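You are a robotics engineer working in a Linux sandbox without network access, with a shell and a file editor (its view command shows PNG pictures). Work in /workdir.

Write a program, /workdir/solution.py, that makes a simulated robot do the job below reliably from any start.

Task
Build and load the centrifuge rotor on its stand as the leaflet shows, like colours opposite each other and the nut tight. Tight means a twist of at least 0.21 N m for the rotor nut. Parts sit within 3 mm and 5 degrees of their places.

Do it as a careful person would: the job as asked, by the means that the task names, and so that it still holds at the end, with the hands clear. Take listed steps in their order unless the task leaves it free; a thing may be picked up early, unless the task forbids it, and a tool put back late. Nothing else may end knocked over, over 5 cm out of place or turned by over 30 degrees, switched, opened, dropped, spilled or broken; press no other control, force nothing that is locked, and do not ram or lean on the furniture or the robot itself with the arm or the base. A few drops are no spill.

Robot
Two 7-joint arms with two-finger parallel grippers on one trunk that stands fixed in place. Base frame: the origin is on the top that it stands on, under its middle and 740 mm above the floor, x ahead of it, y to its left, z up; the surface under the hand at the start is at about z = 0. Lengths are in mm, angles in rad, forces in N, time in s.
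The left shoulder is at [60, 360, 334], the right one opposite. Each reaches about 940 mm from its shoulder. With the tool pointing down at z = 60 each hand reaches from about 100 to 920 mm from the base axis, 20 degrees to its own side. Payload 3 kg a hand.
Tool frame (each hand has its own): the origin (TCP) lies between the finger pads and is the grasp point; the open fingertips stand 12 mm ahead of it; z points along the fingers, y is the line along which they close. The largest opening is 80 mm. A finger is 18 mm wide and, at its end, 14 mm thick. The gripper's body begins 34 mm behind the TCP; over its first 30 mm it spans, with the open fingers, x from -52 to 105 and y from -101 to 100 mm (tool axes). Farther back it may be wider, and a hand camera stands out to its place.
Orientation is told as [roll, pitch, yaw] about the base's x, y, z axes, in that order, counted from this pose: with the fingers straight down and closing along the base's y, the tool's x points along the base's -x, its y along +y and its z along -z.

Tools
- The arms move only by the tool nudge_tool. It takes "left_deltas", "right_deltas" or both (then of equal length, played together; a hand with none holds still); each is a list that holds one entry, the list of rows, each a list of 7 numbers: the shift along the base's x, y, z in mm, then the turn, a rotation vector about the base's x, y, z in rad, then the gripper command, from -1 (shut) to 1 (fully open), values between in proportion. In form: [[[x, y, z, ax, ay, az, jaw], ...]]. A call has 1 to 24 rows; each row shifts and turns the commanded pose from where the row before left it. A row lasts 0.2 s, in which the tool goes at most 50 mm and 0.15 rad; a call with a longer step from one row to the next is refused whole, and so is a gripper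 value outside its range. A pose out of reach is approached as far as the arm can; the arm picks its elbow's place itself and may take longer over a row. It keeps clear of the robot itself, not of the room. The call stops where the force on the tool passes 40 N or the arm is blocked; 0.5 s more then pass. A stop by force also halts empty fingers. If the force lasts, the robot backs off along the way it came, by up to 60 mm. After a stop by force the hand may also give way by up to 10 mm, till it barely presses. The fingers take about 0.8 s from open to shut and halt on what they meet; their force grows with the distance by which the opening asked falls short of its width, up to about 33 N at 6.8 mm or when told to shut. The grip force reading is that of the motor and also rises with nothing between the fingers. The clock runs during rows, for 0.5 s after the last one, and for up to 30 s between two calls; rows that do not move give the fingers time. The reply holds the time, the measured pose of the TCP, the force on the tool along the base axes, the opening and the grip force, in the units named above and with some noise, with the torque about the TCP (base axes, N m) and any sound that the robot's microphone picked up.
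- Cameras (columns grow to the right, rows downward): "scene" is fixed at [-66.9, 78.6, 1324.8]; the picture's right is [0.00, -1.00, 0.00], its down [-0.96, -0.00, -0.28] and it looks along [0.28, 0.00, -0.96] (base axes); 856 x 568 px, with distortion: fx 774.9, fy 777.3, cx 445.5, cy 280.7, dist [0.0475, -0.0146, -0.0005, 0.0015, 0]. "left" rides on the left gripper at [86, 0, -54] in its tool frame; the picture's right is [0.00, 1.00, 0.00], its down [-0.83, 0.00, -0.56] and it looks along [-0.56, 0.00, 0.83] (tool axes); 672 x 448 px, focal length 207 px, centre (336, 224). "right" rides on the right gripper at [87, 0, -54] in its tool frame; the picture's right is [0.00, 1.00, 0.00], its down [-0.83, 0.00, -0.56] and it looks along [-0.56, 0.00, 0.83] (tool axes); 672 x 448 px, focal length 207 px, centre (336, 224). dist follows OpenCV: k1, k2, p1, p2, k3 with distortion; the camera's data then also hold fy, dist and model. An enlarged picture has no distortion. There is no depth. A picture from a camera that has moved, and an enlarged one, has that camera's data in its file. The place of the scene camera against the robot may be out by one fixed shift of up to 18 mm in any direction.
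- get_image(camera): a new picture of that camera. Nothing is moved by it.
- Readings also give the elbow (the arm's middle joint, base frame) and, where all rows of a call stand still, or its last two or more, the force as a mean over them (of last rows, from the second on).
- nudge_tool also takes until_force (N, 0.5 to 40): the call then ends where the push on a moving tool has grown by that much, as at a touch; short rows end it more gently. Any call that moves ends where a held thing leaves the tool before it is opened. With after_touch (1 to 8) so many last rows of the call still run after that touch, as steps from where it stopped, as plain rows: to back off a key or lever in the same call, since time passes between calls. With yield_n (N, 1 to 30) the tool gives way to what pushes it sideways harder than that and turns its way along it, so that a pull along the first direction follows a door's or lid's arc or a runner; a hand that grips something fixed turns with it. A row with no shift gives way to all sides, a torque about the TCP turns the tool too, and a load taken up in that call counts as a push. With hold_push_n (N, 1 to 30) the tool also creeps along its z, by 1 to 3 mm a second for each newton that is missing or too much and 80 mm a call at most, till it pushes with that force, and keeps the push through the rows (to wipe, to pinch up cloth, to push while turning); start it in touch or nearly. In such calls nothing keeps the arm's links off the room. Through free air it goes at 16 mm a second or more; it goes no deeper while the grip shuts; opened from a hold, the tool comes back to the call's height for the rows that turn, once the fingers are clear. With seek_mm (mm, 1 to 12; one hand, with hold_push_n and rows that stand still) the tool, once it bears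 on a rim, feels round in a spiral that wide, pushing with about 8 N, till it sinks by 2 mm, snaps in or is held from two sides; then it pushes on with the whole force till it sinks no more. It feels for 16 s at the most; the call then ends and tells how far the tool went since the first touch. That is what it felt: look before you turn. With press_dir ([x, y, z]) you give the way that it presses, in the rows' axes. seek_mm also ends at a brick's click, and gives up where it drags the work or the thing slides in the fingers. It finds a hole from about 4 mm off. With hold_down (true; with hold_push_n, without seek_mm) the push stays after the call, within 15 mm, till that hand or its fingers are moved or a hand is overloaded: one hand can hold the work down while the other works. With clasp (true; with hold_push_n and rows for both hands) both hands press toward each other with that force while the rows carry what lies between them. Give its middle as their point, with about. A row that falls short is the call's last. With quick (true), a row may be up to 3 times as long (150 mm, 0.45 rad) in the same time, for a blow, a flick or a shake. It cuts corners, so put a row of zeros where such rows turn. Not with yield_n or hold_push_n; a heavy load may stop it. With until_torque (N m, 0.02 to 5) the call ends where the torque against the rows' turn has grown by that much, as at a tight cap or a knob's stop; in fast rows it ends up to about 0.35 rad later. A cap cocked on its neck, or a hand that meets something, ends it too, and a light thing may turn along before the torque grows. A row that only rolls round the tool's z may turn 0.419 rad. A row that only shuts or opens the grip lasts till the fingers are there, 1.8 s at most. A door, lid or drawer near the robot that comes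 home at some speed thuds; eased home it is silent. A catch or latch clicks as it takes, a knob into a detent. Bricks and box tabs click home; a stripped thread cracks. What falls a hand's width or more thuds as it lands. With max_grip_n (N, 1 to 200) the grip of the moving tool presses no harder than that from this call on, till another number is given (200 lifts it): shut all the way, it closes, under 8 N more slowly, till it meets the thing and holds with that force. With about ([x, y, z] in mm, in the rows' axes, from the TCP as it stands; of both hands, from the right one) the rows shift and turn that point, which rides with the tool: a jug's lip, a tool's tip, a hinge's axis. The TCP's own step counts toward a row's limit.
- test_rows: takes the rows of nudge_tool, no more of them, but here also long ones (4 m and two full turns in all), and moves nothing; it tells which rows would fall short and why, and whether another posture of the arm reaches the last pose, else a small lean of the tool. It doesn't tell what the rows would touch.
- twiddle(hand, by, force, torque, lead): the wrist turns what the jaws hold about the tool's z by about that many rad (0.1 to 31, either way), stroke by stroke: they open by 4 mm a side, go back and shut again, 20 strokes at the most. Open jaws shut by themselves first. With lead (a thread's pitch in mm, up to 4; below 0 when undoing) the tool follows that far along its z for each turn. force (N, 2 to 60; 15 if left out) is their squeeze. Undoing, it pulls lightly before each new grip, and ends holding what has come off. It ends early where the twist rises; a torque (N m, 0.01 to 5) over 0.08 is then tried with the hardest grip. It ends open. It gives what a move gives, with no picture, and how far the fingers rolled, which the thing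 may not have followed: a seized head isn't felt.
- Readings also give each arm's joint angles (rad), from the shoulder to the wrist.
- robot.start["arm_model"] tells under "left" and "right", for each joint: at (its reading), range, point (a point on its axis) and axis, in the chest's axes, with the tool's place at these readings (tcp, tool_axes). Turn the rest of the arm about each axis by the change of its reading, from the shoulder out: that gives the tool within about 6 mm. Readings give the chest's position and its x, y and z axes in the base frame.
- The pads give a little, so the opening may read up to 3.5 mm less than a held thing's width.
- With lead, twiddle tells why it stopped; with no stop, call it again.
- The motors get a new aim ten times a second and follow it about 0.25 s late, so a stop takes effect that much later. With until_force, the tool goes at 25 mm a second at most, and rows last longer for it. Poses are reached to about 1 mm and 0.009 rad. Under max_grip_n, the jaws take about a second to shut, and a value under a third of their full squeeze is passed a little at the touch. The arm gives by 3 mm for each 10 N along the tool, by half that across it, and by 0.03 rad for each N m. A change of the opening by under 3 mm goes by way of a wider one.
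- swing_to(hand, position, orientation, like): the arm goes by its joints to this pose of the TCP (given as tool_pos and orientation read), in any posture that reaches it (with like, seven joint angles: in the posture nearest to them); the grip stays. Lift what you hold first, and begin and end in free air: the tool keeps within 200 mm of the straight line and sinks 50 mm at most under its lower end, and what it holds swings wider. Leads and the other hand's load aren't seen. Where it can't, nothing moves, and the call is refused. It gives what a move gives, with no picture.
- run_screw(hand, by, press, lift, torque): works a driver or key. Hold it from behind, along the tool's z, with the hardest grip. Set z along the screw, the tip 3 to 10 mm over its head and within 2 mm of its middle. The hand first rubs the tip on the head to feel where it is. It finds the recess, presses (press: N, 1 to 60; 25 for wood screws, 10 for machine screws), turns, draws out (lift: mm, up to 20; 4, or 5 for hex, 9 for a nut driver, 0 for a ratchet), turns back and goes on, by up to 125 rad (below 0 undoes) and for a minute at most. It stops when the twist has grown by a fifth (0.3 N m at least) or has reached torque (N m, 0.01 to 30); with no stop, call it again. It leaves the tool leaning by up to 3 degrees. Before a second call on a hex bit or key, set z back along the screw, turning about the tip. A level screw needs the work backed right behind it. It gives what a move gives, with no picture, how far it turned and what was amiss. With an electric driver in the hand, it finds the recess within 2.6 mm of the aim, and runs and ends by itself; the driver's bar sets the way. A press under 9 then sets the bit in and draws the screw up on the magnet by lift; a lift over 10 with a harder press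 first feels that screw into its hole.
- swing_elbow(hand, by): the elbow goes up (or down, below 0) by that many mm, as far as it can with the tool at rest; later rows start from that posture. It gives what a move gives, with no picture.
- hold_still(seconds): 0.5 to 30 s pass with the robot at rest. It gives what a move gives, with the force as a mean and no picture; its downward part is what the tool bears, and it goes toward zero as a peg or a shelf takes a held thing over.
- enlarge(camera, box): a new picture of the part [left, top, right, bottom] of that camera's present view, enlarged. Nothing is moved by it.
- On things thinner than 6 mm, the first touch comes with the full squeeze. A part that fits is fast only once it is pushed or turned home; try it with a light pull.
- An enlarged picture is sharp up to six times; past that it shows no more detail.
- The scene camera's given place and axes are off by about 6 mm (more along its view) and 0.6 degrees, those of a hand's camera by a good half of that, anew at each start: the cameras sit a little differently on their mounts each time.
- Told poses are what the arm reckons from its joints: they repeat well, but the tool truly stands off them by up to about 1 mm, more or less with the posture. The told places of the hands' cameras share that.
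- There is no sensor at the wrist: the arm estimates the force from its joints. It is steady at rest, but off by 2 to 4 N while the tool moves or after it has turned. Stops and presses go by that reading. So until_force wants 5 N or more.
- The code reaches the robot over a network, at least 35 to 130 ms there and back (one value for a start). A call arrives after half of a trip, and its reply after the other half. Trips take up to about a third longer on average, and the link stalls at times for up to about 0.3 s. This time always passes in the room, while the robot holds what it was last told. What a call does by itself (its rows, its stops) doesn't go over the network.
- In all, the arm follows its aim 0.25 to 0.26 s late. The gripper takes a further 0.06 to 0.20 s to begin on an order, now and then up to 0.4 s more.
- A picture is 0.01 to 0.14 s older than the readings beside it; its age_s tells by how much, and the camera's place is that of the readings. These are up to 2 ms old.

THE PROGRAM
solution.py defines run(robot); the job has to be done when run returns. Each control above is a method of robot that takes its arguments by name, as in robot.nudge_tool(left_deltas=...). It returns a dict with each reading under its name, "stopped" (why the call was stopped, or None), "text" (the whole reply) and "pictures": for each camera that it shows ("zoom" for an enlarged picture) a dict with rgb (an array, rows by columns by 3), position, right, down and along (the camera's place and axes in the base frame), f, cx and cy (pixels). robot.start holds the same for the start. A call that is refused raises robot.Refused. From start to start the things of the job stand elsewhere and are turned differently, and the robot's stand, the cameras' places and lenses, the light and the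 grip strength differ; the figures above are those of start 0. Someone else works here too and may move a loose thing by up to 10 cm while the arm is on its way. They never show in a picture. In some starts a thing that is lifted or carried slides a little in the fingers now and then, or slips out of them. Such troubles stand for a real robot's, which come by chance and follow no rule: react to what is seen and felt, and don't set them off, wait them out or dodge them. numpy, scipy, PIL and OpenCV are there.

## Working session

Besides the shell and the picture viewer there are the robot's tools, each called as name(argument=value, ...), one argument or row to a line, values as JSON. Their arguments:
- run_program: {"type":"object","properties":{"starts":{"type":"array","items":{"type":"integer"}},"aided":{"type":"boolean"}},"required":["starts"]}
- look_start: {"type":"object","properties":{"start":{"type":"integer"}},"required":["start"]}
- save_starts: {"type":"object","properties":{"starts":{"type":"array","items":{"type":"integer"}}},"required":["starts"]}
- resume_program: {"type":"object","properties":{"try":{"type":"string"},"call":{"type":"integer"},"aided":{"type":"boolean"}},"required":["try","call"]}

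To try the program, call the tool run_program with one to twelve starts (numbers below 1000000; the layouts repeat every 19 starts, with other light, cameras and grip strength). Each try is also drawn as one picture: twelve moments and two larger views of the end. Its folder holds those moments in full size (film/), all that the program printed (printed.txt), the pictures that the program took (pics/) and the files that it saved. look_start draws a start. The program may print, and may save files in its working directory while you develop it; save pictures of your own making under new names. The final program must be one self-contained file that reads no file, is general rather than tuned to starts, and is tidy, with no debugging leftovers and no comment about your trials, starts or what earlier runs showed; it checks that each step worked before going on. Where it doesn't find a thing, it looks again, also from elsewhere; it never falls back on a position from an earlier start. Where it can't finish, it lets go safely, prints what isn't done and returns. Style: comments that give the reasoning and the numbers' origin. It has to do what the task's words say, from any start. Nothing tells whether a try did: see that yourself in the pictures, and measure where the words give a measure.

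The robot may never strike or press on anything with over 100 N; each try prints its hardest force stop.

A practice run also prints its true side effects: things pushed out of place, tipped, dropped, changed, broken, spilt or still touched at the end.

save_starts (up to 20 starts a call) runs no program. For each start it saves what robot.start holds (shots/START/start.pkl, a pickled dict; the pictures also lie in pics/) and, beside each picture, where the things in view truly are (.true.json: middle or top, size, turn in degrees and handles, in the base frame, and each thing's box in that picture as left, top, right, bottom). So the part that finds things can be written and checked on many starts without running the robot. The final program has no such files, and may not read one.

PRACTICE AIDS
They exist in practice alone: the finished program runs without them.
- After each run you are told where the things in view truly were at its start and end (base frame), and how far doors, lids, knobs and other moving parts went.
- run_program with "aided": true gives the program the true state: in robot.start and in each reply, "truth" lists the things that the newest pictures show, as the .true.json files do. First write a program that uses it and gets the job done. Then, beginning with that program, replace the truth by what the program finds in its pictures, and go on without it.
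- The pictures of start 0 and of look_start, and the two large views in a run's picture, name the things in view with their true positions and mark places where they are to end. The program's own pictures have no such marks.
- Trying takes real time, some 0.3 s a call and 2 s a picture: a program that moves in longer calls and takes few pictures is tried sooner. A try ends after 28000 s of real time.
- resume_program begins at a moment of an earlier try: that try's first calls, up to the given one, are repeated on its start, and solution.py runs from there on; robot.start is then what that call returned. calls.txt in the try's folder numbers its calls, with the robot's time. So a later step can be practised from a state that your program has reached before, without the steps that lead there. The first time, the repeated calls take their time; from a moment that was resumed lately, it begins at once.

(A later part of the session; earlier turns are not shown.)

```bash
cd /workdir && ls && wc -l src/* && cat build.sh && cat res.sh && cat src/70_job.py
```

```text
__pycache__
build.sh
data
dev
log.txt
mont.py
pics
res.sh
runs
shots
solution.py
src
start0
v
   73 src/10_head.py
  194 src/20_shapes.py
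  178 src/30_vision.py
   78 src/40_bench.py
  185 src/45_survey.py
  258 src/50_arm.py
  158 src/60_plan.py
  494 src/70_job.py
 1618 total
#!/bin/sh
cd /workdir; if [ "$1" = final ]; then cat src/*.py > solution.py; else cat src/*.py dev/90_debug.py $2 > solution.py; fi; python3 -m py_compile solution.py
#!/bin/sh
# res.sh state.pkl [experiment.py]
cd /workdir; python3 -c "
import base64,sys
open('/tmp/res.py','w').write('\nimport base64\n_RESUME=base64.b64decode(%r)\n'%base64.b64encode(open('$1','rb').read())+(open('$2').read() if '$2' else ''))"
./build.sh dbg /tmp/res.py

# ------------------------------------------------------------------------------------------------
# The job
# ------------------------------------------------------------------------------------------------

HOVER = 45.0      # the hand looks at a part from this far above its grip
FINGER_GAP = 8.0  # open fingers stand this far off a part
LEAD = 1.25       # the spindle's thread is M8
TIGHT = 0.45      # N m: about twice the 0.21 needed, as the wrist's estimate reads high and scatters by 0.1
LIKE = 0.35       # a fit with less likeness is not believed: true ones have 0.5 to 0.9, false ones under 0.25
TRIES = 8         # at each step

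# The left hand's lookouts (x, y, yaw), 300 mm up; the right one's mirror them. The camera looks
# along the tool's -x, so yaw 0 shows the far side of the bench and a half turn the near side.
LOOKOUTS = [(420, 30, 0), (450, 330, 0), (450, 330, -3.1), (340, 60, -3.1), (235, 110, -3.1)]
PITCHES = np.radians([0, 13, -13, 26, -26, 37, -37, 48, -48])  # past 26 one way or 48 the other, the gripper meets the bench


class Step:
    """A line of the leaflet: a part of some kind goes onto a host.

    seat is the place of the part's foot in the host's axes, and entry how far it slides down to get there.
    """

    def __init__(self, kind, host, seat, entry):
        self.kind, self.host, self.seat, self.entry = kind, host, seat, entry
        self.part = Part(kind, host.at(seat), host.axes)  # the part as it will sit
        self.tries = 0  # how often a part has been brought over the seat

    def met_by(self, part):
        """Whether a part, as it was seen, is down in the seat and in its middle.

        The plays of yoke, bucket and adapter can add up to 4 mm, which no further try may take out.
        """
        miss = part.top - self.part.top
        return abs(miss[2]) < 2.5 and length(miss[:2]) < 2 + self.tries


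def leaflet(stand):
    """The steps in order. Buckets hang by their flanges; adapters are sleeves, so a tube stands on its bucket's floor."""
    yoke = Step(YOKE, stand, 100 * UP, 46)
    buckets = [Step(BUCKET, yoke.part, ring - 63 * UP, 73) for ring in RINGS]
    reds = [Step(RED, bucket.part, 51 * UP, 34) for bucket in buckets[1::2]]
    greens = [Step(GREEN, bucket.part, 51 * UP, 34) for bucket in buckets[::2]]
    tubes = [Step(TUBE, red.part, -45 * UP, 91) for red in reds]
    return [yoke, Step(WASHER, yoke.part, 28 * UP, 18), Step(NUT, yoke.part, 36 * UP, 10),
            *buckets, *reds, *greens, *tubes]


def spin(part, angle):
    """The freedom to turn about the upright, for the parts on which it shows."""
    return turns(angle * UP) if part.kind.square or part.lying else []


def opening_for(kind, aside=0.0):
    """The opening that clears a part which is `aside` mm off the middle between the fingers."""
    return np.minimum(2 * (kind.radius + FINGER_GAP + np.abs(aside)), 80)


def hand_room(bench, opening, positions, axes, without, rise):
    """Least distance of the opened hand from other things, at each pose and on the way straight up."""
    fingers, gaps = finger_balls(opening), []
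    for height in np.arange(0, rise + 1, 12):
        at = positions + height * UP
        gaps += [bench.gap(carried(GRIPPER, at, axes), GRIPPER[:, 3]),
                 bench.gap(carried(fingers, at, axes), FINGERS[:, 3], without, table=False)]
    return np.min(gaps, 0)


def on_bench(part):
    return part.lying or part.position[2] < 2


def grips(part):
    """Tool poses that grip a part by the round at its top, each with the fingers' slant to the part's axis.

    A flat part in a corner can be gripped from aside: one finger then sweeps it out toward the
    other. The last value is how far that takes it along the closing line.
    """
    kind, axis = part.kind, part.axes[:, 2]
    yaws = bearing(axis) + np.array([0, np.pi]) if part.lying else YAWS
    asides = (36 - kind.radius) * np.array([0, 1, -1] if kind in (WASHER, NUT) and on_bench(part) else [0])
    yaws, pitches, asides = (a.ravel() for a in np.meshgrid(yaws, PITCHES, asides))
    axes = tool_axes(yaws, pitches)
    slants = np.arccos(np.clip(-axes[:, :, 2] @ axis, -1, 1))

    def corner(angle):  # how far a leaning finger, 18 mm wide, reaches past the TCP
        return FINGERTIP * np.cos(angle) + 9 * np.abs(np.sin(angle))

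    positions = part.at(np.outer(kind.hold - FINGERTIP + corner(slants), UP)) + asides[:, None] * axes[:, :, 1]
    positions[:, 2] = np.maximum(positions[:, 2], corner(pitches) + 1.5)
    return positions, axes, slants, asides


def lift(part):
    """How far a part goes straight up: one that stands in the tubes' stand or in a seat has to clear it."""
    return HOVER if on_bench(part) else 75.0


class Job:
    def __init__(self, robot):
        self.robot, self.rng, self.bench = robot, np.random.default_rng(0), Bench(robot.start)
        self.hands = left, right = Hand(robot, "left"), Hand(robot, "right")
        left.other, right.other = right, left
        self.steps = leaflet(Part(STAND, np.zeros(3)))  # those still to do; laid out anew once the stand is found
        self.rounds = 0     # of looking around
        self.busy = left    # the hand last sent somewhere
        self.source = None  # the part last picked, as it stood
        self.doubted = []   # places where a part seemed to have turned up
        self.failed = []    # poses of the tool at setbacks

    # ---- getting about

    def go(self, hand, q):
        """Take one arm to a posture, with the other out of its way."""
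        self.busy, other, work = hand, hand.other, hand.chain.pose(q)[0]
        parked = other.chain.parked(work)
        if parked[0] != 0 or np.abs(other.q - parked)[[1, 3, 5]].max() > 0.1:  # far off, any twist will do
            travel(other, parked, self.bench, self.rng)
        travel(hand, q, self.bench, self.rng)

    def reach(self, hand, position, axes):
        """Go to a pose above the work, to look from there. Tells whether there was room for that."""
        room = hand_room(self.bench, hand.width, position[None], axes[None], [], 0)
        way = choose([hand], position[None, None], axes[None], worry(room, 5, 10), self.bench, self.rng)
        if way:
            self.go(hand, way.postures[0])
            hand.rest()
        return way is not None

    def shyness(self, positions, axes):
        """A cost for poses like those in which something went wrong, so that the next try differs."""
        return sum(10.0 * (length(positions - place) < 120) * (length(turn_between(tool, axes)) < 0.3)
                   for place, tool in self.failed)

    # ---- looking

    def look_around(self):
        """Wide pictures from all lookouts. Later rounds shift them, to see behind what hid a part."""
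        views, again = [], self.rounds > 0
        self.rounds += 1
        for hand in self.hands:
            for x, y, yaw in LOOKOUTS:
                shift = self.rng.uniform(-1, 1, 3) * again
                if self.reach(hand, np.array([x + 15 * shift[0], hand.chain.side * y + 50 * shift[1], 300]),
                              tool_axes(hand.chain.side * (yaw + 0.2 * (shift[2] + abs(shift[2]))))):
                    views.append((hand, hand.wide()))
        if self.bench.stand is None:
            merit, stand = max(spot(STAND, [view for _, view in views]), key=lambda pair: pair[0], default=(0, None))
            if merit < 0.7:
                raise Setback("the rotor stand is not to be seen")
            self.bench.boxes[0][2][2] = 130  # only the spindle is higher than a tube
            stands = [self.calibrate(hand, stand) for hand in self.hands[::-1]]
            yaw = wrap(stands[0].yaw + wrap(stands[1].yaw - stands[0].yaw, np.pi / 2) / 2, np.pi / 2)
            self.bench.stand = Part(STAND, np.mean([s.position for s in stands], 0), turn(yaw * UP))
            self.steps = leaflet(self.bench.stand)
            for hand, view in views:
                view.remount(hand.mount)
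        wanted = {kind: sum(step.kind is kind for step in self.steps)
                  for kind in (YOKE, BUCKET, TUBE, RED, GREEN, WASHER, NUT)}
        survey([view for _, view in views], self.bench, wanted)

    def calibrate(self, hand, stand):
        """Find the camera's error on its mount, together with the stand's place, which is returned.

        Turning the hand over the spindle swings the camera's error round while the stand stays put.
        """
        marks, unknown, side = [], np.zeros(9), hand.chain.side

        def placed(values):
            return stand.moved(np.array([*values[6:8], 0, 0, 0, values[8]]), stand.position)

        def misses(values):  # the springs are the stated errors of a mount
            for mark in marks:
                mark.view.remount(values[:6])
            return np.concatenate([values[:3] / 4, values[3:6] / 0.005,
                                   *(mark.misses(placed(values), 3) for mark in marks)])

        for offset, yaw in (((0, 0, 250), -2.9), ((0, 0, 178), -2.9), ((0, 0, 178), -1.7),
                            ((0, 0, 178), -0.5), ((0, 0, 178), 0.7), ((30, 70 * side, 220), 0)):
            if not self.reach(hand, placed(unknown).position + offset, tool_axes(side * yaw)):
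                continue
            view = hand.zoom(placed(unknown).at([(70, 70, 0), (70, -70, 0), (-70, 70, 0), (-70, -70, 0), 146 * UP]), 12)
            seen, like = fit(placed(unknown), view, shifts(9 * X, 9 * Y, 7 * UP), fine=turns(*0.03 * np.eye(3)))
            if like > LIKE:
                marks.append(Marks(view, seen, seen.outline(view), 2))
                unknown = least_squares(misses, unknown, x_scale=[1, 1, 1, 0.005, 0.005, 0.005, 1, 1, 0.01]).x
                hand.mount = unknown[:6]
        if len(marks) < 4:
            raise Setback(f"the {hand.name} camera could not be calibrated")
        return placed(unknown)

    def examine(self, hand, part, freedoms, fine=(), margin=8):
        """A part as a close picture shows it, or None if it isn't there."""
        others = [hand.fingers(), *self.bench.screens(part)]
        if hand.held and hand.held.kind is not part.kind:
            others.append(hand.load())
        seen, like = fit(part, hand.zoom(part.corners(), margin), freedoms, others, fine=fine)
        return seen if like > LIKE else None

    def sightings(self, hand, step):
        """What is in a seat or just above it (None for nothing), as seen from one side after another."""
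        raised = step.part.moved(np.array([0, 0, 3, 0, 0, 0]), step.part.top)
        for yaw in (-0.4, -2.0, -3.1):
            if self.reach(hand, step.part.top + 70 * UP, tool_axes(hand.chain.side * yaw)):
                yield self.examine(hand, raised, shifts(3 * X, 3 * Y, 8 * UP), spin(raised, 0.03))

    # ---- picking

    def plan_pick(self, part, bench):
        """The best way to grip a part, or None. Upright fingers are best; washer and nut go on with no others."""
        positions, axes, slants, asides = grips(part)
        room = hand_room(bench, opening_for(part.kind, asides), positions, axes, [part], lift(part))
        hanging = axes[:, :, 0] @ part.axes[:, 2] < -0.55  # with the part upright the camera would hang below it
        extra = (4 * worry(room, 0, 22) + 8 * worry(room, 0, 6) + 6 * (asides != 0) + self.shyness(positions, axes)
                 + (slants > 0.1) * (5 if part.kind in (WASHER, NUT) else 1.5) + 4 * slants + 3 * hanging)
        stations = positions[:, None] + np.outer([HOVER, 0, lift(part)], UP)
        return choose(self.hands, stations, axes, np.where(slants < 1.6, extra, np.inf), bench, self.rng)

    def grip(self, part, way):
        """Go to a part, see exactly where it is and shut the fingers on it."""
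        hand, kind = way.hand, part.kind
        self.go(hand, way.postures[0])
        aside = grips(part)[3][way.number]
        hand.jaws(opening_for(kind, aside))
        news = [p for p in strangers(hand.wide(), self.bench, part.position)
                if all(length(p.position - place) > 15 for place in self.doubted)]
        self.doubted += [p.position for p in news]
        play, angle = (15, 0.35) if part.lying else (8, 0.08)  # how far the survey may be out
        seen = None if news else self.examine(hand, part, shifts(play * X, play * Y) + spin(part, angle), margin=play)
        if seen is None:
            self.bench.missed += [] if news else [part.top]
            raise Setback(f"things have been moved near the {kind.name}")
        position, axes = (options[way.number] for options in grips(seen)[:2])
        hand.move(position + (2 * kind.radius + 10 if part.lying else kind.height - kind.hold + 22) * UP, axes)
        stopped = hand.glide(position, axes, step=8, until_force=8)
        if stopped and length(hand.position - position) > 2.5:
            raise Setback(f"the fingers met something beside the {kind.name}")
        hand.jaws(0)
        if not -4.5 < hand.width - 2 * kind.radius < 1.5:
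            raise Setback(f"the fingers did not close on the {kind.name}")
        hand.take(Part(kind, seen.position + aside * axes[:, 1], seen.axes))

    def pick(self, parts):
        """Grip and lift the first of these loose parts that a hand can get at. Returns the hand."""
        for part in parts:
            way = self.plan_pick(part, self.bench)
            if way:
                self.grip(part, way)
                self.bench.loose.remove(part)
                self.source = way.hand.load()
                way.hand.move(way.hand.position + lift(part) * UP, step=12)
                return way.hand
            self.bench.missed.append(part.top)
        raise Setback("no such part is to be seen where a hand can get at it")

    # ---- placing

    def plan_put(self, hand, place, yaws, rise, without, axes=np.eye(3)):
        """The best way to a place for the held part, from `rise` above it, among these turns of it; or None."""
        positions, tools = hand.pose_for(place, turn(np.outer(yaws, UP)) @ axes)
        extra = 4 * worry(hand_room(self.bench, opening_for(hand.held.kind), positions, tools, without, rise), 2, 15)
        extra += self.shyness(positions, tools)
        return choose([hand], np.stack([positions + rise * UP, positions], 1), tools, extra, self.bench, self.rng)

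    def check_grip(self, hand, trusted):
        """Measure how the held part sits: it may have slid down between the pads, or swung about their line.

        One picture tells depth only to 2 mm or so, which is worse than a trusted grip is known
        beforehand. So a mere slide is the reading of choice, unless a free fit is much more alike.
        """
        hand.rest()
        y, load = hand.axes[:, 1], hand.load()
        others, sunk = [hand.fingers(), *self.bench.screens(load)], Part(load.kind, load.position - 2 * UP, load.axes)
        for play in (1, 3):
            view = hand.zoom(load.corners(), 8 * play)
            slid, slid_like = fit(sunk, view, shifts(3.5 * UP), others, fine=shifts(y) + spin(load, 0.03))
            free, free_like = fit(load, view, shifts(3 * play * np.cross(y, UP), y, 5 * play * UP) + turns(0.1 * play * y),
                                  others, fine=spin(load, 0.03))
            if trusted and slid_like > max(LIKE, free_like - 0.2):
                return hand.take(slid)
            if free_like > LIKE:
                return hand.take(free)
        raise Setback(f"the {load.kind.name} is not in the fingers as it was")

    def lower(self, hand, height, pace):
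        """Slide the held part down till the tool is at this height. Tells whether it got there.

        An edge that catches is tried once more, slowly, before the hand feels round for the hole.
        """
        for attempt in range(3):
            if attempt == 2:
                self.seek(hand)
            hand.glide(hand.position + (height - 1 - hand.position[2]) * UP, step=1.5 if attempt else pace,
                       until_force=10)
            if hand.position[2] < height + 2:
                return True
        return False

    def perch(self, hand, height):
        """Set the nut over the spindle's pointed end, which it meets with the tool at this height."""
        hand.glide(hand.position + (height - 2.5 - hand.position[2]) * UP, step=2, until_force=8)
        if hand.position[2] > height - 1:
            self.seek(hand)
        return hand.position[2] <= height - 1

    def seek(self, hand):
        hand.rows(np.zeros((2, 6)), hold_push_n=10, seek_mm=3, press_dir=[0, 0, -1])

    def insert(self, hand, step):
        """Bring the held part into its seat, the nut onto the first turn of its thread.

        Returns False, with nothing moved, if this grip doesn't allow that.
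        """
        kind, host = step.kind, step.host
        yaws = host.yaw + YAWS[::6 if kind.square else 1]
        way = self.plan_put(hand, step.part.position, yaws, step.entry + 18, [host])
        if way is None or kind in (WASHER, NUT) and lean(-hand.held.axes[:, 2]) > 0.05:
            return False
        step.tries += 1
        self.go(hand, way.postures[0])
        for attempt in range(3):
            self.check_grip(hand, trusted=attempt == 0 and not self.source.lying)
            seen = self.examine(hand, host, shifts(4 * X, 4 * Y), shifts(1.5 * UP) + spin(host, 0.03))
            if seen is None:
                raise Setback(f"the {host.kind.name} is not in its place")
            if kind is TUBE:  # its tip finds the bore by itself, and so it pulls adapter and bucket to the middle
                seen = host
            position, tool = hand.pose_for(seen.at(step.seat), turn((yaws[way.number] + seen.yaw - host.yaw) * UP))
            for height in step.entry + np.array([10, 6, 3] if kind in (YOKE, WASHER, NUT) else [10, 4]):
                hand.move(position + height * UP, tool)  # each stage makes up for what the last one missed
            if kind is NUT:
                arrived = self.perch(hand, position[2] + step.entry)
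            else:
                arrived = self.lower(hand, position[2], 2.5 if step.entry < 20 else 5)
            if arrived:
                return True
            hand.move(hand.position + (position[2] + step.entry + 18 - hand.position[2]) * UP, step=8)
        raise Setback(f"the {kind.name} does not go in")

    def tighten(self, hand, seated):
        """Run the nut down and pull it tight."""
        roll = np.concatenate([np.zeros(3), 0.3 * hand.axes[:, 2]])
        for _ in range(2):  # half a turn under a light push catches the thread, before the jaws first open
            hand.rows([roll] * 5, hold_push_n=5, until_torque=TIGHT)
        nut, hand.held = hand.load(), None
        for _ in range(8):
            reply = hand.read(self.robot.twiddle(hand=hand.name, by=15, force=30, torque=TIGHT, lead=LEAD))
            hand.opening = hand.width
            rolled = reply["fingers rolled"] * LEAD / (2 * np.pi)
            height = max(nut.position[2] - rolled - seated.position[2], 0)
            nut = self.examine(hand, Part(NUT, seated.position + height * UP), shifts(2 * X, 2 * Y, 4 * UP))
            if nut is None:
                raise Setback("the nut is not on its thread")
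            if "torque" in (reply["stopped"] or "") and nut.position[2] < seated.position[2] + 1.5:
                return
            # The strokes let the fingers creep down the nut, toward the washer.
            hand.move(hand.position + (nut.position[2] + NUT.hold - hand.position[2]) * UP)
        raise Setback("the nut does not come tight")

    def let_go(self, hand, kind):
        hand.held = None
        hand.jaws(opening_for(kind))
        hand.move(hand.position + 30 * UP, step=12)

    def put_down(self, hand):
        """Stand the held part on a roomy piece of the bench that both hands reach with ease.

        Failing that it goes back as it was, and so does a tube, which can't stand by itself.
        """
        kind, ground = hand.held.kind, grid((230, -330), (450, 330))[::3, ::3]
        room = self.bench.gap(ground[..., None, :] + np.outer([10, 50, 90], UP), np.zeros(3), table=False)
        merit = np.where(room > kind.reach + 15, np.minimum(room, 120) - 0.1 * np.abs(ground[..., 1]), -1)
        places = [(Part(kind, point), YAWS) for _, _, point in peaks(merit[None], ground, 0, 80, 3) if kind is not TUBE]
        for place, yaws in [*places, (self.source, np.zeros(1) if self.source.lying else YAWS)]:
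            way = self.plan_put(hand, place.position, yaws, lift(place), [], place.axes)
            if way:
                break
        else:
            raise Setback(f"there is nowhere to put the {kind.name}")
        self.go(hand, way.postures[0])
        if not place.lying:
            with contextlib.suppress(Setback):  # the touch makes up for a height that could not be measured
                self.check_grip(hand, trusted=False)
        if hand.held:
            place = Part(kind, place.position, turn(yaws[way.number] * UP) @ place.axes)
            position, tool = hand.pose_for(place.position, place.axes)
            hand.move(position + (lift(place) - 10) * UP, tool)
            hand.glide(position - 2 * UP, tool, step=4, until_force=6)
            self.bench.loose.append(place)
            self.let_go(hand, kind)

    # ---- the steps

    def make_room(self):
        """Move aside each part that the growing rotor would bar the hands from, before it does."""
        for part in list(self.bench.loose):
            if part.kind in (BUCKET, RED, GREEN) and length((part.position - self.bench.stand.position)[:2]) < 200:
                later = copy.copy(self.bench)
                turn_of = max(i for i, step in enumerate(self.steps) if step.kind is part.kind)
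                later.fitted = self.bench.fitted + [step.part for step in self.steps[:turn_of]]
                later.loose = [p for p in later.loose if any(step.kind is p.kind for step in self.steps[turn_of:])]
                then = self.plan_pick(part, later)
                if then is None or then.cost > 6:  # a steep grip in a tight spot
                    now = self.plan_pick(part, self.bench)
                    if now and (then is None or now.cost < then.cost - 2):
                        self.put_down(self.pick([part]))

    def fit_in(self, step):
        """Fetch the nearest part for a step and bring it to its seat, if need be with a new grip. Returns the hand."""
        hand = self.pick(sorted(self.bench.of(step.kind), key=lambda p: length(p.position - step.part.position)))
        if not self.insert(hand, step):
            self.put_down(hand)
            hand = self.pick(self.bench.of(step.kind)[-1:])
            if not self.insert(hand, step):
                raise Setback(f"the {hand.name} hand cannot reach the seat")
        return hand

    def do(self, step):
        seated, left = step.part, None
        if step.tries:  # an earlier try may have left its part in the seat, or caught just above it
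            hand = self.hands[int(seated.position[1] < 0)]
            seen = [part for part in self.sightings(hand, step) if part]
            left = next((a for a, b in itertools.combinations(seen, 2) if length(a.top - b.top) < 2.5), None)
        if left and step.kind is NUT:
            way = self.plan_pick(left, self.bench)
            if way is None:
                raise Setback("the nut is out of reach")
            self.grip(left, way)
            hand = way.hand
        elif left and step.met_by(left):
            return
        else:
            self.bench.loose += [left] if left else []
            hand = self.fit_in(step)
        if step.kind is NUT:
            self.tighten(hand, seated)
        self.let_go(hand, step.kind)
        seen = self.examine(hand, seated, shifts(3 * X, 3 * Y, 6 * UP), spin(seated, 0.03))
        if not any(part and step.met_by(part) for part in itertools.chain([seen], self.sightings(hand, step))):
            raise Setback(f"the {step.kind.name} is not in its seat")

    def free_hands(self):
        """Get clear of whatever the hands are at, and put down what they hold."""
        for hand in self.hands:
            if hand.held is None and hand.opening == 0:
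                hand.jaws(max(hand.width + 2 * FINGER_GAP, 40))
            if hand.position[2] < 200:
                hand.glide(hand.position + (95 if hand.held else 60) * UP, step=10, until_force=15)
        for hand in self.hands:
            if hand.held:
                self.put_down(hand)

    def work(self, surveyed=False):
        """Take the steps in order. After a setback the hands are freed and the bench is surveyed anew."""
        tries = 0
        while self.steps and tries < TRIES:
            try:
                if not surveyed:
                    self.free_hands()
                    self.look_around()
                    self.make_room()
                    surveyed = True
                self.do(self.steps[0])
                self.bench.fitted.append(self.steps.pop(0).part)
                tries = 0
            except (Setback, self.robot.Refused) as trouble:
                print(f"Setback at the {self.steps[0].kind.name}: {trouble}.")
                self.bench.mishaps.append(self.busy.position)
                self.failed.append((self.busy.position, self.busy.axes))
                tries, surveyed = tries + 1, False

    def withdraw(self):
        """End with empty hands, high over the bench."""
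        for _ in range(3):
            try:
                self.free_hands()
                for hand in self.hands:
                    travel(hand, hand.chain.parked(hand.position), self.bench, self.rng)
                return
            except (Setback, self.robot.Refused) as trouble:
                print(f"Setback in drawing back: {trouble}.")


def run(robot):
    job = Job(robot)
    for hand in job.hands:  # up from the start, clear of the leaflet's top edge at 270 mm
        hand.glide(hand.position + max(330 - hand.position[2], 5) * UP, step=40)
    job.work()
    job.withdraw()
    if job.steps:
        print("Not done: " + ", ".join(step.kind.name for step in job.steps) + ".")
    else:
        print("The rotor is built and loaded, and its nut is tight.")
```

```bash
cd /workdir && cat src/10_head.py src/50_arm.py
```

```text
"""Build and load the centrifuge rotor in the leaflet's order.

The leaflet: yoke on the spindle's square, washer, nut, four buckets, two red adapters opposite
each other, two green adapters, and the two capped tubes in the red adapters.

The hand cameras survey the bench and are calibrated on the rotor stand. Every part is then found
by fitting its drawn outline to enlarged pictures: before it is gripped, in the fingers above its
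seat, and again once it is let go. Lengths are in mm, angles in rad, forces in N, all in the base
frame unless a comment says otherwise.
"""
import collections
import contextlib
import copy
import functools
import itertools

import cv2
import numpy as np
from scipy import ndimage
from scipy.optimize import least_squares
from scipy.spatial.transform import Rotation

X, Y, UP = np.eye(3)
YAWS = np.radians(np.arange(0, 360, 15))


class Setback(Exception):
    """A step went wrong in a way that a new look and another try may mend."""


def turn(vector):
    """Rotation matrix of a rotation vector (or of a stack of them)."""
    vector = np.asarray(vector, float)
    return Rotation.from_rotvec(vector.reshape(-1, 3)).as_matrix().reshape(*vector.shape, 3)


def turn_between(old, new):
    """Rotation vector that takes the axes `old` to the axes `new`."""
    change = new @ np.swapaxes(old, -1, -2)
    return Rotation.from_matrix(change.reshape(-1, 3, 3)).as_rotvec().reshape(change.shape[:-1])


def apply(matrix, vector):
    return (matrix @ vector[..., None])[..., 0]


def length(v):
    return np.linalg.norm(v, axis=-1)


def unit(v):
    return v / np.maximum(length(v), 1e-9)[..., None]


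def bearing(v):
    return np.arctan2(v[..., 1], v[..., 0])


def wrap(angle, period=2 * np.pi):
    return (angle + period / 2) % period - period / 2


def lean(axis):
    """Angle between a direction and straight up."""
    return np.arccos(np.clip(axis[..., 2], -1, 1))


def tool_axes(yaw, pitch=0.0):
    """Axes of a tool that points down, pitched about its closing line and then turned by yaw."""
    yaw, pitch = np.asarray(yaw, float)[..., None], np.asarray(pitch, float)[..., None]
    return turn(yaw * UP) @ turn(pitch * Y) @ np.diag([-1.0, 1.0, -1.0])


# ------------------------------------------------------------------------------------------------
# Arms: kinematics, shape and motion
# ------------------------------------------------------------------------------------------------

FINGERTIP = 12.0  # the fingertips stand this far ahead of the TCP

# The shut fingers in the tool frame: 18 wide, 14 thick at the tip and thicker toward the root.
FINGERS = np.vstack([rod((x, s * 7, 5), (x, s * 7, -5), 7, 10) for s in (1, -1) for x in (3, -3)]
                    + [rod((0, s * 12, -18), (0, s * 17, -30), 10, 14) for s in (1, -1)])


def finger_balls(opening):
    """The fingers at an opening (or at a stack of them)."""
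    return FINGERS + np.multiply.outer(opening / 2, np.sign(FINGERS) * [0, 1, 0, 0])


# The gripper in the tool frame, from its stated extent and a side picture: body, the box on its
# back, camera with its stalk, and wrist flange.
GRIPPER = np.vstack(
    [rod((s * x, -88, z), (s * x, 88, z), r, 18) for s in (1, -1) for x, z, r in
     ((9, -48, 14), (16, -68, 16), (16, -86, 16))]
    + [rod((-42, y, -50), (-42, y, -72), 11, 11) for y in (7, -7)]
    + [rod((86, 0, -54), (86, 0, -54), 22, 1), rod((65, 0, -68), (32, 0, -87), 10, 15),
       rod((0, -62, -118), (0, 62, -118), 32, 32), rod((0, 0, -130), (0, 0, -170), 46, 20)])


def carried(balls, position, axes):
    """Centres of balls that ride on a pose (or on a stack of poses)."""
    return position[..., None, :] + balls[..., :3] @ np.swapaxes(axes, -1, -2)


class Chain:
    """One arm's kinematics, from robot.start, and its links as balls. Postures may be stacked."""

    def __init__(self, start, name):
        model, chest = start["arm_model"][name], np.array(start["chest position"])
        self.side = 1 if name == "left" else -1
        self.at, self.range = np.array(model["at"]), np.array(model["range"])
        self.axis, self.point = unit(np.array(model["axis"])), np.array(model["point"]) + chest
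        self.tcp = np.array(model["tcp"]) + chest
        self.tool = Rotation.from_matrix(np.array(model["tool_axes"]).T).as_matrix()
        self.shoulder = self.point[0]

        # Link sizes are read off the pictures. The arms mirror each other, so the housings that
        # stand out along joints 2, 4 and 6 change sides.
        shoulder, upper, elbow, wrist = self.point[1:5]
        out2, out4, out6 = -self.side * self.axis[[1, 3, 5]]
        upper = shoulder + 170 * unit(upper - shoulder)
        back = self.axis[4] * np.sign(self.axis[4] @ (elbow - wrist))
        foot = shoulder - 274 * UP

        def tool(*point):
            return self.tcp + self.tool @ point

        rods = [(0, foot - 85 * X, foot, 72), (0, foot, shoulder - 180 * UP, 62),
                (1, shoulder - 170 * UP, shoulder - 68 * out2, 60), (2, shoulder + 68 * out2, upper, 60),
                (3, upper, elbow + 50 * out4, 60), (4, elbow - 52 * out4, wrist + 270 * back, 60),
                (5, wrist + 270 * back, wrist + 215 * back, 55),
                (5, wrist + 200 * back + 60 * out6, wrist + 60 * back + 90 * out6, 36),
                (5, wrist + 85 * out6, wrist + 30 * out6, 47), (6, wrist - 10 * out6, tool(0, 0, -207), 48),
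                (6, tool(0, 0, -245), tool(0, 0, -170), 46), (7, tool(0, 0, -160), tool(0, 0, -125), 46),
                (7, tool(0, -74, -66), tool(0, 74, -66), 34), (7, tool(0, -62, -112), tool(0, 62, -112), 32),
                (7, tool(87, 0, -54), tool(30, 0, -85), 20), (7, tool(-30, 0, -60), tool(-30, 0, -60), 24),
                (7, tool(0, -52, -12), tool(0, 52, -12), 18)]
        strings = [rod(a, b, r, 0.75 * r) for _, a, b, r in rods]
        self.link = np.concatenate([[link] * len(s) for (link, *_), s in zip(rods, strings)])
        self.centre, self.radius = np.vstack(strings)[:, :3], np.vstack(strings)[:, 3]

    def frames(self, q):
        """Rotation and shift of links 0 to 7 against where they were at the start."""
        q = np.asarray(q, float)
        rotations = [np.broadcast_to(np.eye(3), (*q.shape[:-1], 3, 3))]
        shifts = [np.zeros((*q.shape[:-1], 3))]
        for i in range(7):
            cross, angle = np.cross(np.eye(3), self.axis[i]), (q[..., i] - self.at[i])[..., None, None]
            joint = np.eye(3) + np.sin(angle) * cross + (1 - np.cos(angle)) * (cross @ cross)
            shifts.append(shifts[-1] + apply(rotations[-1], self.point[i] - joint @ self.point[i]))
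            rotations.append(rotations[-1] @ joint)
        return np.stack(rotations, -3), np.stack(shifts, -2)

    def pose(self, q):
        rotation, shift = self.frames(q)
        return rotation[..., 7, :, :] @ self.tcp + shift[..., 7, :], rotation[..., 7, :, :] @ self.tool

    def balls(self, q):
        rotation, shift = self.frames(q)
        return apply(rotation[..., self.link, :, :], self.centre) + shift[..., self.link, :]

    def solve(self, position, axes, seed, rounds=40):
        """The posture for a pose, by least joint motion from seed, which is how nudge_tool moves too."""
        q, lever = np.array(seed, float), 300.0  # a radian counts as much as 300 mm
        for _ in range(rounds):
            rotation, shift = self.frames(q)
            tcp = rotation[..., 7, :, :] @ self.tcp + shift[..., 7, :]
            miss = np.concatenate(
                [position - tcp, lever * turn_between(rotation[..., 7, :, :] @ self.tool, axes)], -1)
            size = length(miss)
            if size.max() < 0.05:
                break
            axis = apply(rotation[..., :7, :, :], self.axis)
            point = apply(rotation[..., :7, :, :], self.point) + shift[..., :7, :]
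            jacobian = np.concatenate([np.cross(axis, tcp[..., None, :] - point), lever * axis], -1)
            step = miss * np.minimum(1, 80 / np.maximum(size, 1e-9))[..., None]
            damped = np.swapaxes(jacobian, -1, -2) @ jacobian + 25 * np.eye(6)
            q += (jacobian @ np.linalg.solve(damped, step[..., None]))[..., 0]
        return q, size < 0.5

    def slack(self, q):
        """Distance to the nearest joint stop. An elbow straighter than 0.7 rad counts as at its stop."""
        stops = np.minimum(q - self.range[:, 0], self.range[:, 1] - q).min(-1)
        return np.minimum(stops, q[..., 3] - 0.7)

    def plain(self, position, axes):
        """A seed for the plain posture: elbow up, and the arm in the upright plane through the tool."""
        way = bearing(position - self.shoulder)
        roll = wrap(self.side * (bearing(-axes[..., 0]) - way) - self.range[6].mean()) + self.range[6].mean()
        seed = np.zeros((*roll.shape, 7)) + [0, 0, 0, 2.3, 0, 0.85, 0]
        seed[..., 0], seed[..., 6] = -self.side * way, roll
        return seed

    def parked(self, work):
        """Upper arm upright and the hand high ahead; the shoulder shows its slim side to `work`."""
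        way = work - self.shoulder
        twist = -self.side * bearing(way) if length(way[:2]) < 350 else 0.0
        return np.array([twist, 0, -twist, 1.35, 0, np.pi - 1.35, 0])


def gap(a, a_radius, b, b_radius):
    """Least distance between two sets of balls."""
    square = (a ** 2).sum(-1)[..., :, None] + (b ** 2).sum(-1)[..., None, :] - 2 * a @ np.swapaxes(b, -1, -2)
    return (np.sqrt(np.maximum(square, 0)) - a_radius[:, None] - b_radius).min((-1, -2))


class Hand:
    """One arm with its gripper and camera. Its attributes follow the newest readings."""

    def __init__(self, robot, name):
        self.robot, self.name, self.chain = robot, name, Chain(robot.start, name)
        self.mount = np.zeros(6)  # the camera's error on its mount, in its own axes
        self.other = None         # the other Hand
        self.held = None          # the Part in the fingers, posed in the tool frame
        self.read(robot.start)
        self.opening = min(self.width, 80.0)  # the opening asked for
        self.lens = robot.start["pictures"][name]
        eye, axes = View(self.lens).told
        self.camera = (eye - self.position) @ self.axes, self.axes.T @ axes

    def read(self, reply):
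        self.position = np.array(reply[self.name + "_tool_pos"], float)
        self.axes = Rotation.from_euler("xyz", reply[self.name + "_orientation"]).as_matrix() @ tool_axes(0)
        self.q = np.array(reply[self.name + "_joint angles"], float)
        self.force = np.array(reply[self.name + "_ft_force"], float)
        self.moment = np.array(reply[self.name + "_moment"], float)
        self.width = reply[self.name + "_gripper_width"]
        if self.held and (self.width < 2 * self.held.kind.radius - 9 or "left the tool" in (reply["stopped"] or "")):
            name, self.held = self.held.kind.name, None
            raise Setback(f"the {name} has slipped out of the fingers")
        return reply

    def rows(self, rows, **options):
        rows = [[*map(float, row), float(self.opening / 40 - 1)] for row in rows]
        return self.read(self.robot.nudge_tool(**{self.name + "_deltas": [rows]}, **options))

    def rest(self):
        """Let the arm settle, so that the readings hold for a picture taken next."""
        return self.rows(np.zeros((1, 6)))

    def jaws(self, opening, **options):
        self.opening = float(np.clip(opening, 0, 80))
        return self.rows(np.zeros((1, 6)), **options)

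    def glide(self, position, axes=None, step=20.0, **options):
        """Move in a straight line and let the arm settle. Returns why it was stopped, if it was."""
        change = np.concatenate([position - self.position,
                                 np.zeros(3) if axes is None else turn_between(self.axes, axes)])
        count = max(1, int(np.ceil(length(change[:3]) / step)), int(np.ceil(length(change[3:]) / 0.1)))
        rows = [change / count] * count + [np.zeros(6)]
        for first in range(0, len(rows), 24):
            stopped = self.rows(rows[first:first + 24], **options)["stopped"]
            if stopped:
                return stopped
        return None

    def move(self, position, axes=None, step=20.0):
        """A glide through free air, which has to arrive.

        Rows count from the commanded pose, which a push leaves some mm off the true one: a second glide mends that.
        """
        for _ in range(2):
            stopped = self.glide(position, axes, step)
            if stopped:
                raise Setback(f"the {self.name} hand was stopped ({stopped})")
            if length(self.position - position) < 4:
                return
        raise Setback(f"the {self.name} hand did not arrive")

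    def swing(self, goal, depth=0):
        """Go straight in joint space. What swing_to refuses as one piece is tried in halves."""
        position, axes = self.chain.pose(goal)
        angles = Rotation.from_matrix(axes @ tool_axes(0).T).as_euler("xyz")
        try:
            reply = self.read(self.robot.swing_to(hand=self.name, position=position.tolist(),
                                                  orientation=angles.tolist(), like=goal.tolist()))
        except self.robot.Refused as refusal:
            if depth >= 2:
                raise Setback(f"the {self.name} arm refuses a posture ({refusal})") from None
            self.swing((self.q + goal) / 2, depth + 1)
            return self.swing(goal, depth + 1)
        short = length(self.position - position) > 8
        if reply["stopped"] or short and depth > 2:
            raise Setback(f"the {self.name} arm did not arrive ({reply['stopped'] or 'it fell short'})")
        if short:
            self.swing(goal, 3)

    def placed(self, picture):
        """The picture with its camera's place reckoned from the tool's.

        The told place is off by some 1.5 mm along the base's axes, which is no error of the mount.
        """
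        return dict(picture, position=self.position + self.axes @ self.camera[0])

    def wide(self):
        arms = [np.column_stack([hand.chain.balls(hand.q), hand.chain.radius]) for hand in (self, self.other)]
        return Overview(self.placed(self.robot.get_image(camera=self.name)["pictures"][self.name]), self.mount,
                        np.vstack([arms[0][self.chain.link <= 5], arms[1]]))

    def fingers(self):
        """The fingers as a thing that hides edges, with 1 mm to spare all round."""
        y = self.width / 2 - 1
        return Part(screen(Block((-10, y, -34), (10, y + 18, 13)), Block((-10, -y - 18, -34), (10, -y, 13))),
                    self.position, self.axes)

    def load(self):
        """The held part where it is now."""
        return Part(self.held.kind, self.position + self.axes @ self.held.position, self.axes @ self.held.axes)

    def take(self, part):
        """Note a part, posed in the base frame, as the one in the fingers."""
        self.held = Part(part.kind, (part.position - self.position) @ self.axes, self.axes.T @ part.axes)

    def pose_for(self, position, axes):
        """The tool's pose (or poses) that put the held part at this one."""
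        tool = axes @ self.held.axes.T
        return position - tool @ self.held.position, tool

    def zoom(self, points, margin):
        """An enlarged picture of these points and `margin` mm around them."""
        right, down, along = (self.axes @ self.camera[1]).T
        whole = View(self.placed(dict(self.lens, right=right, down=down, along=along)), self.mount)
        points = np.reshape(points, (-1, 3))
        pixels, pad = whole.project(points), margin * whole.scale(points)[:, None]
        low, high = (pixels - pad).min(0), (pixels + pad).max(0)
        half = whole.size / 2 * np.clip(((high - low) / whole.size).max(), 1 / 6, 0.95)  # sharp up to 6 times
        middle = np.clip((low + high) / 2, half, whole.size - half)
        box = [int(v) for v in (*(middle - half), *(middle + half))]
        return View(self.placed(self.robot.enlarge(camera=self.name, box=box)["pictures"]["zoom"]), self.mount)
```

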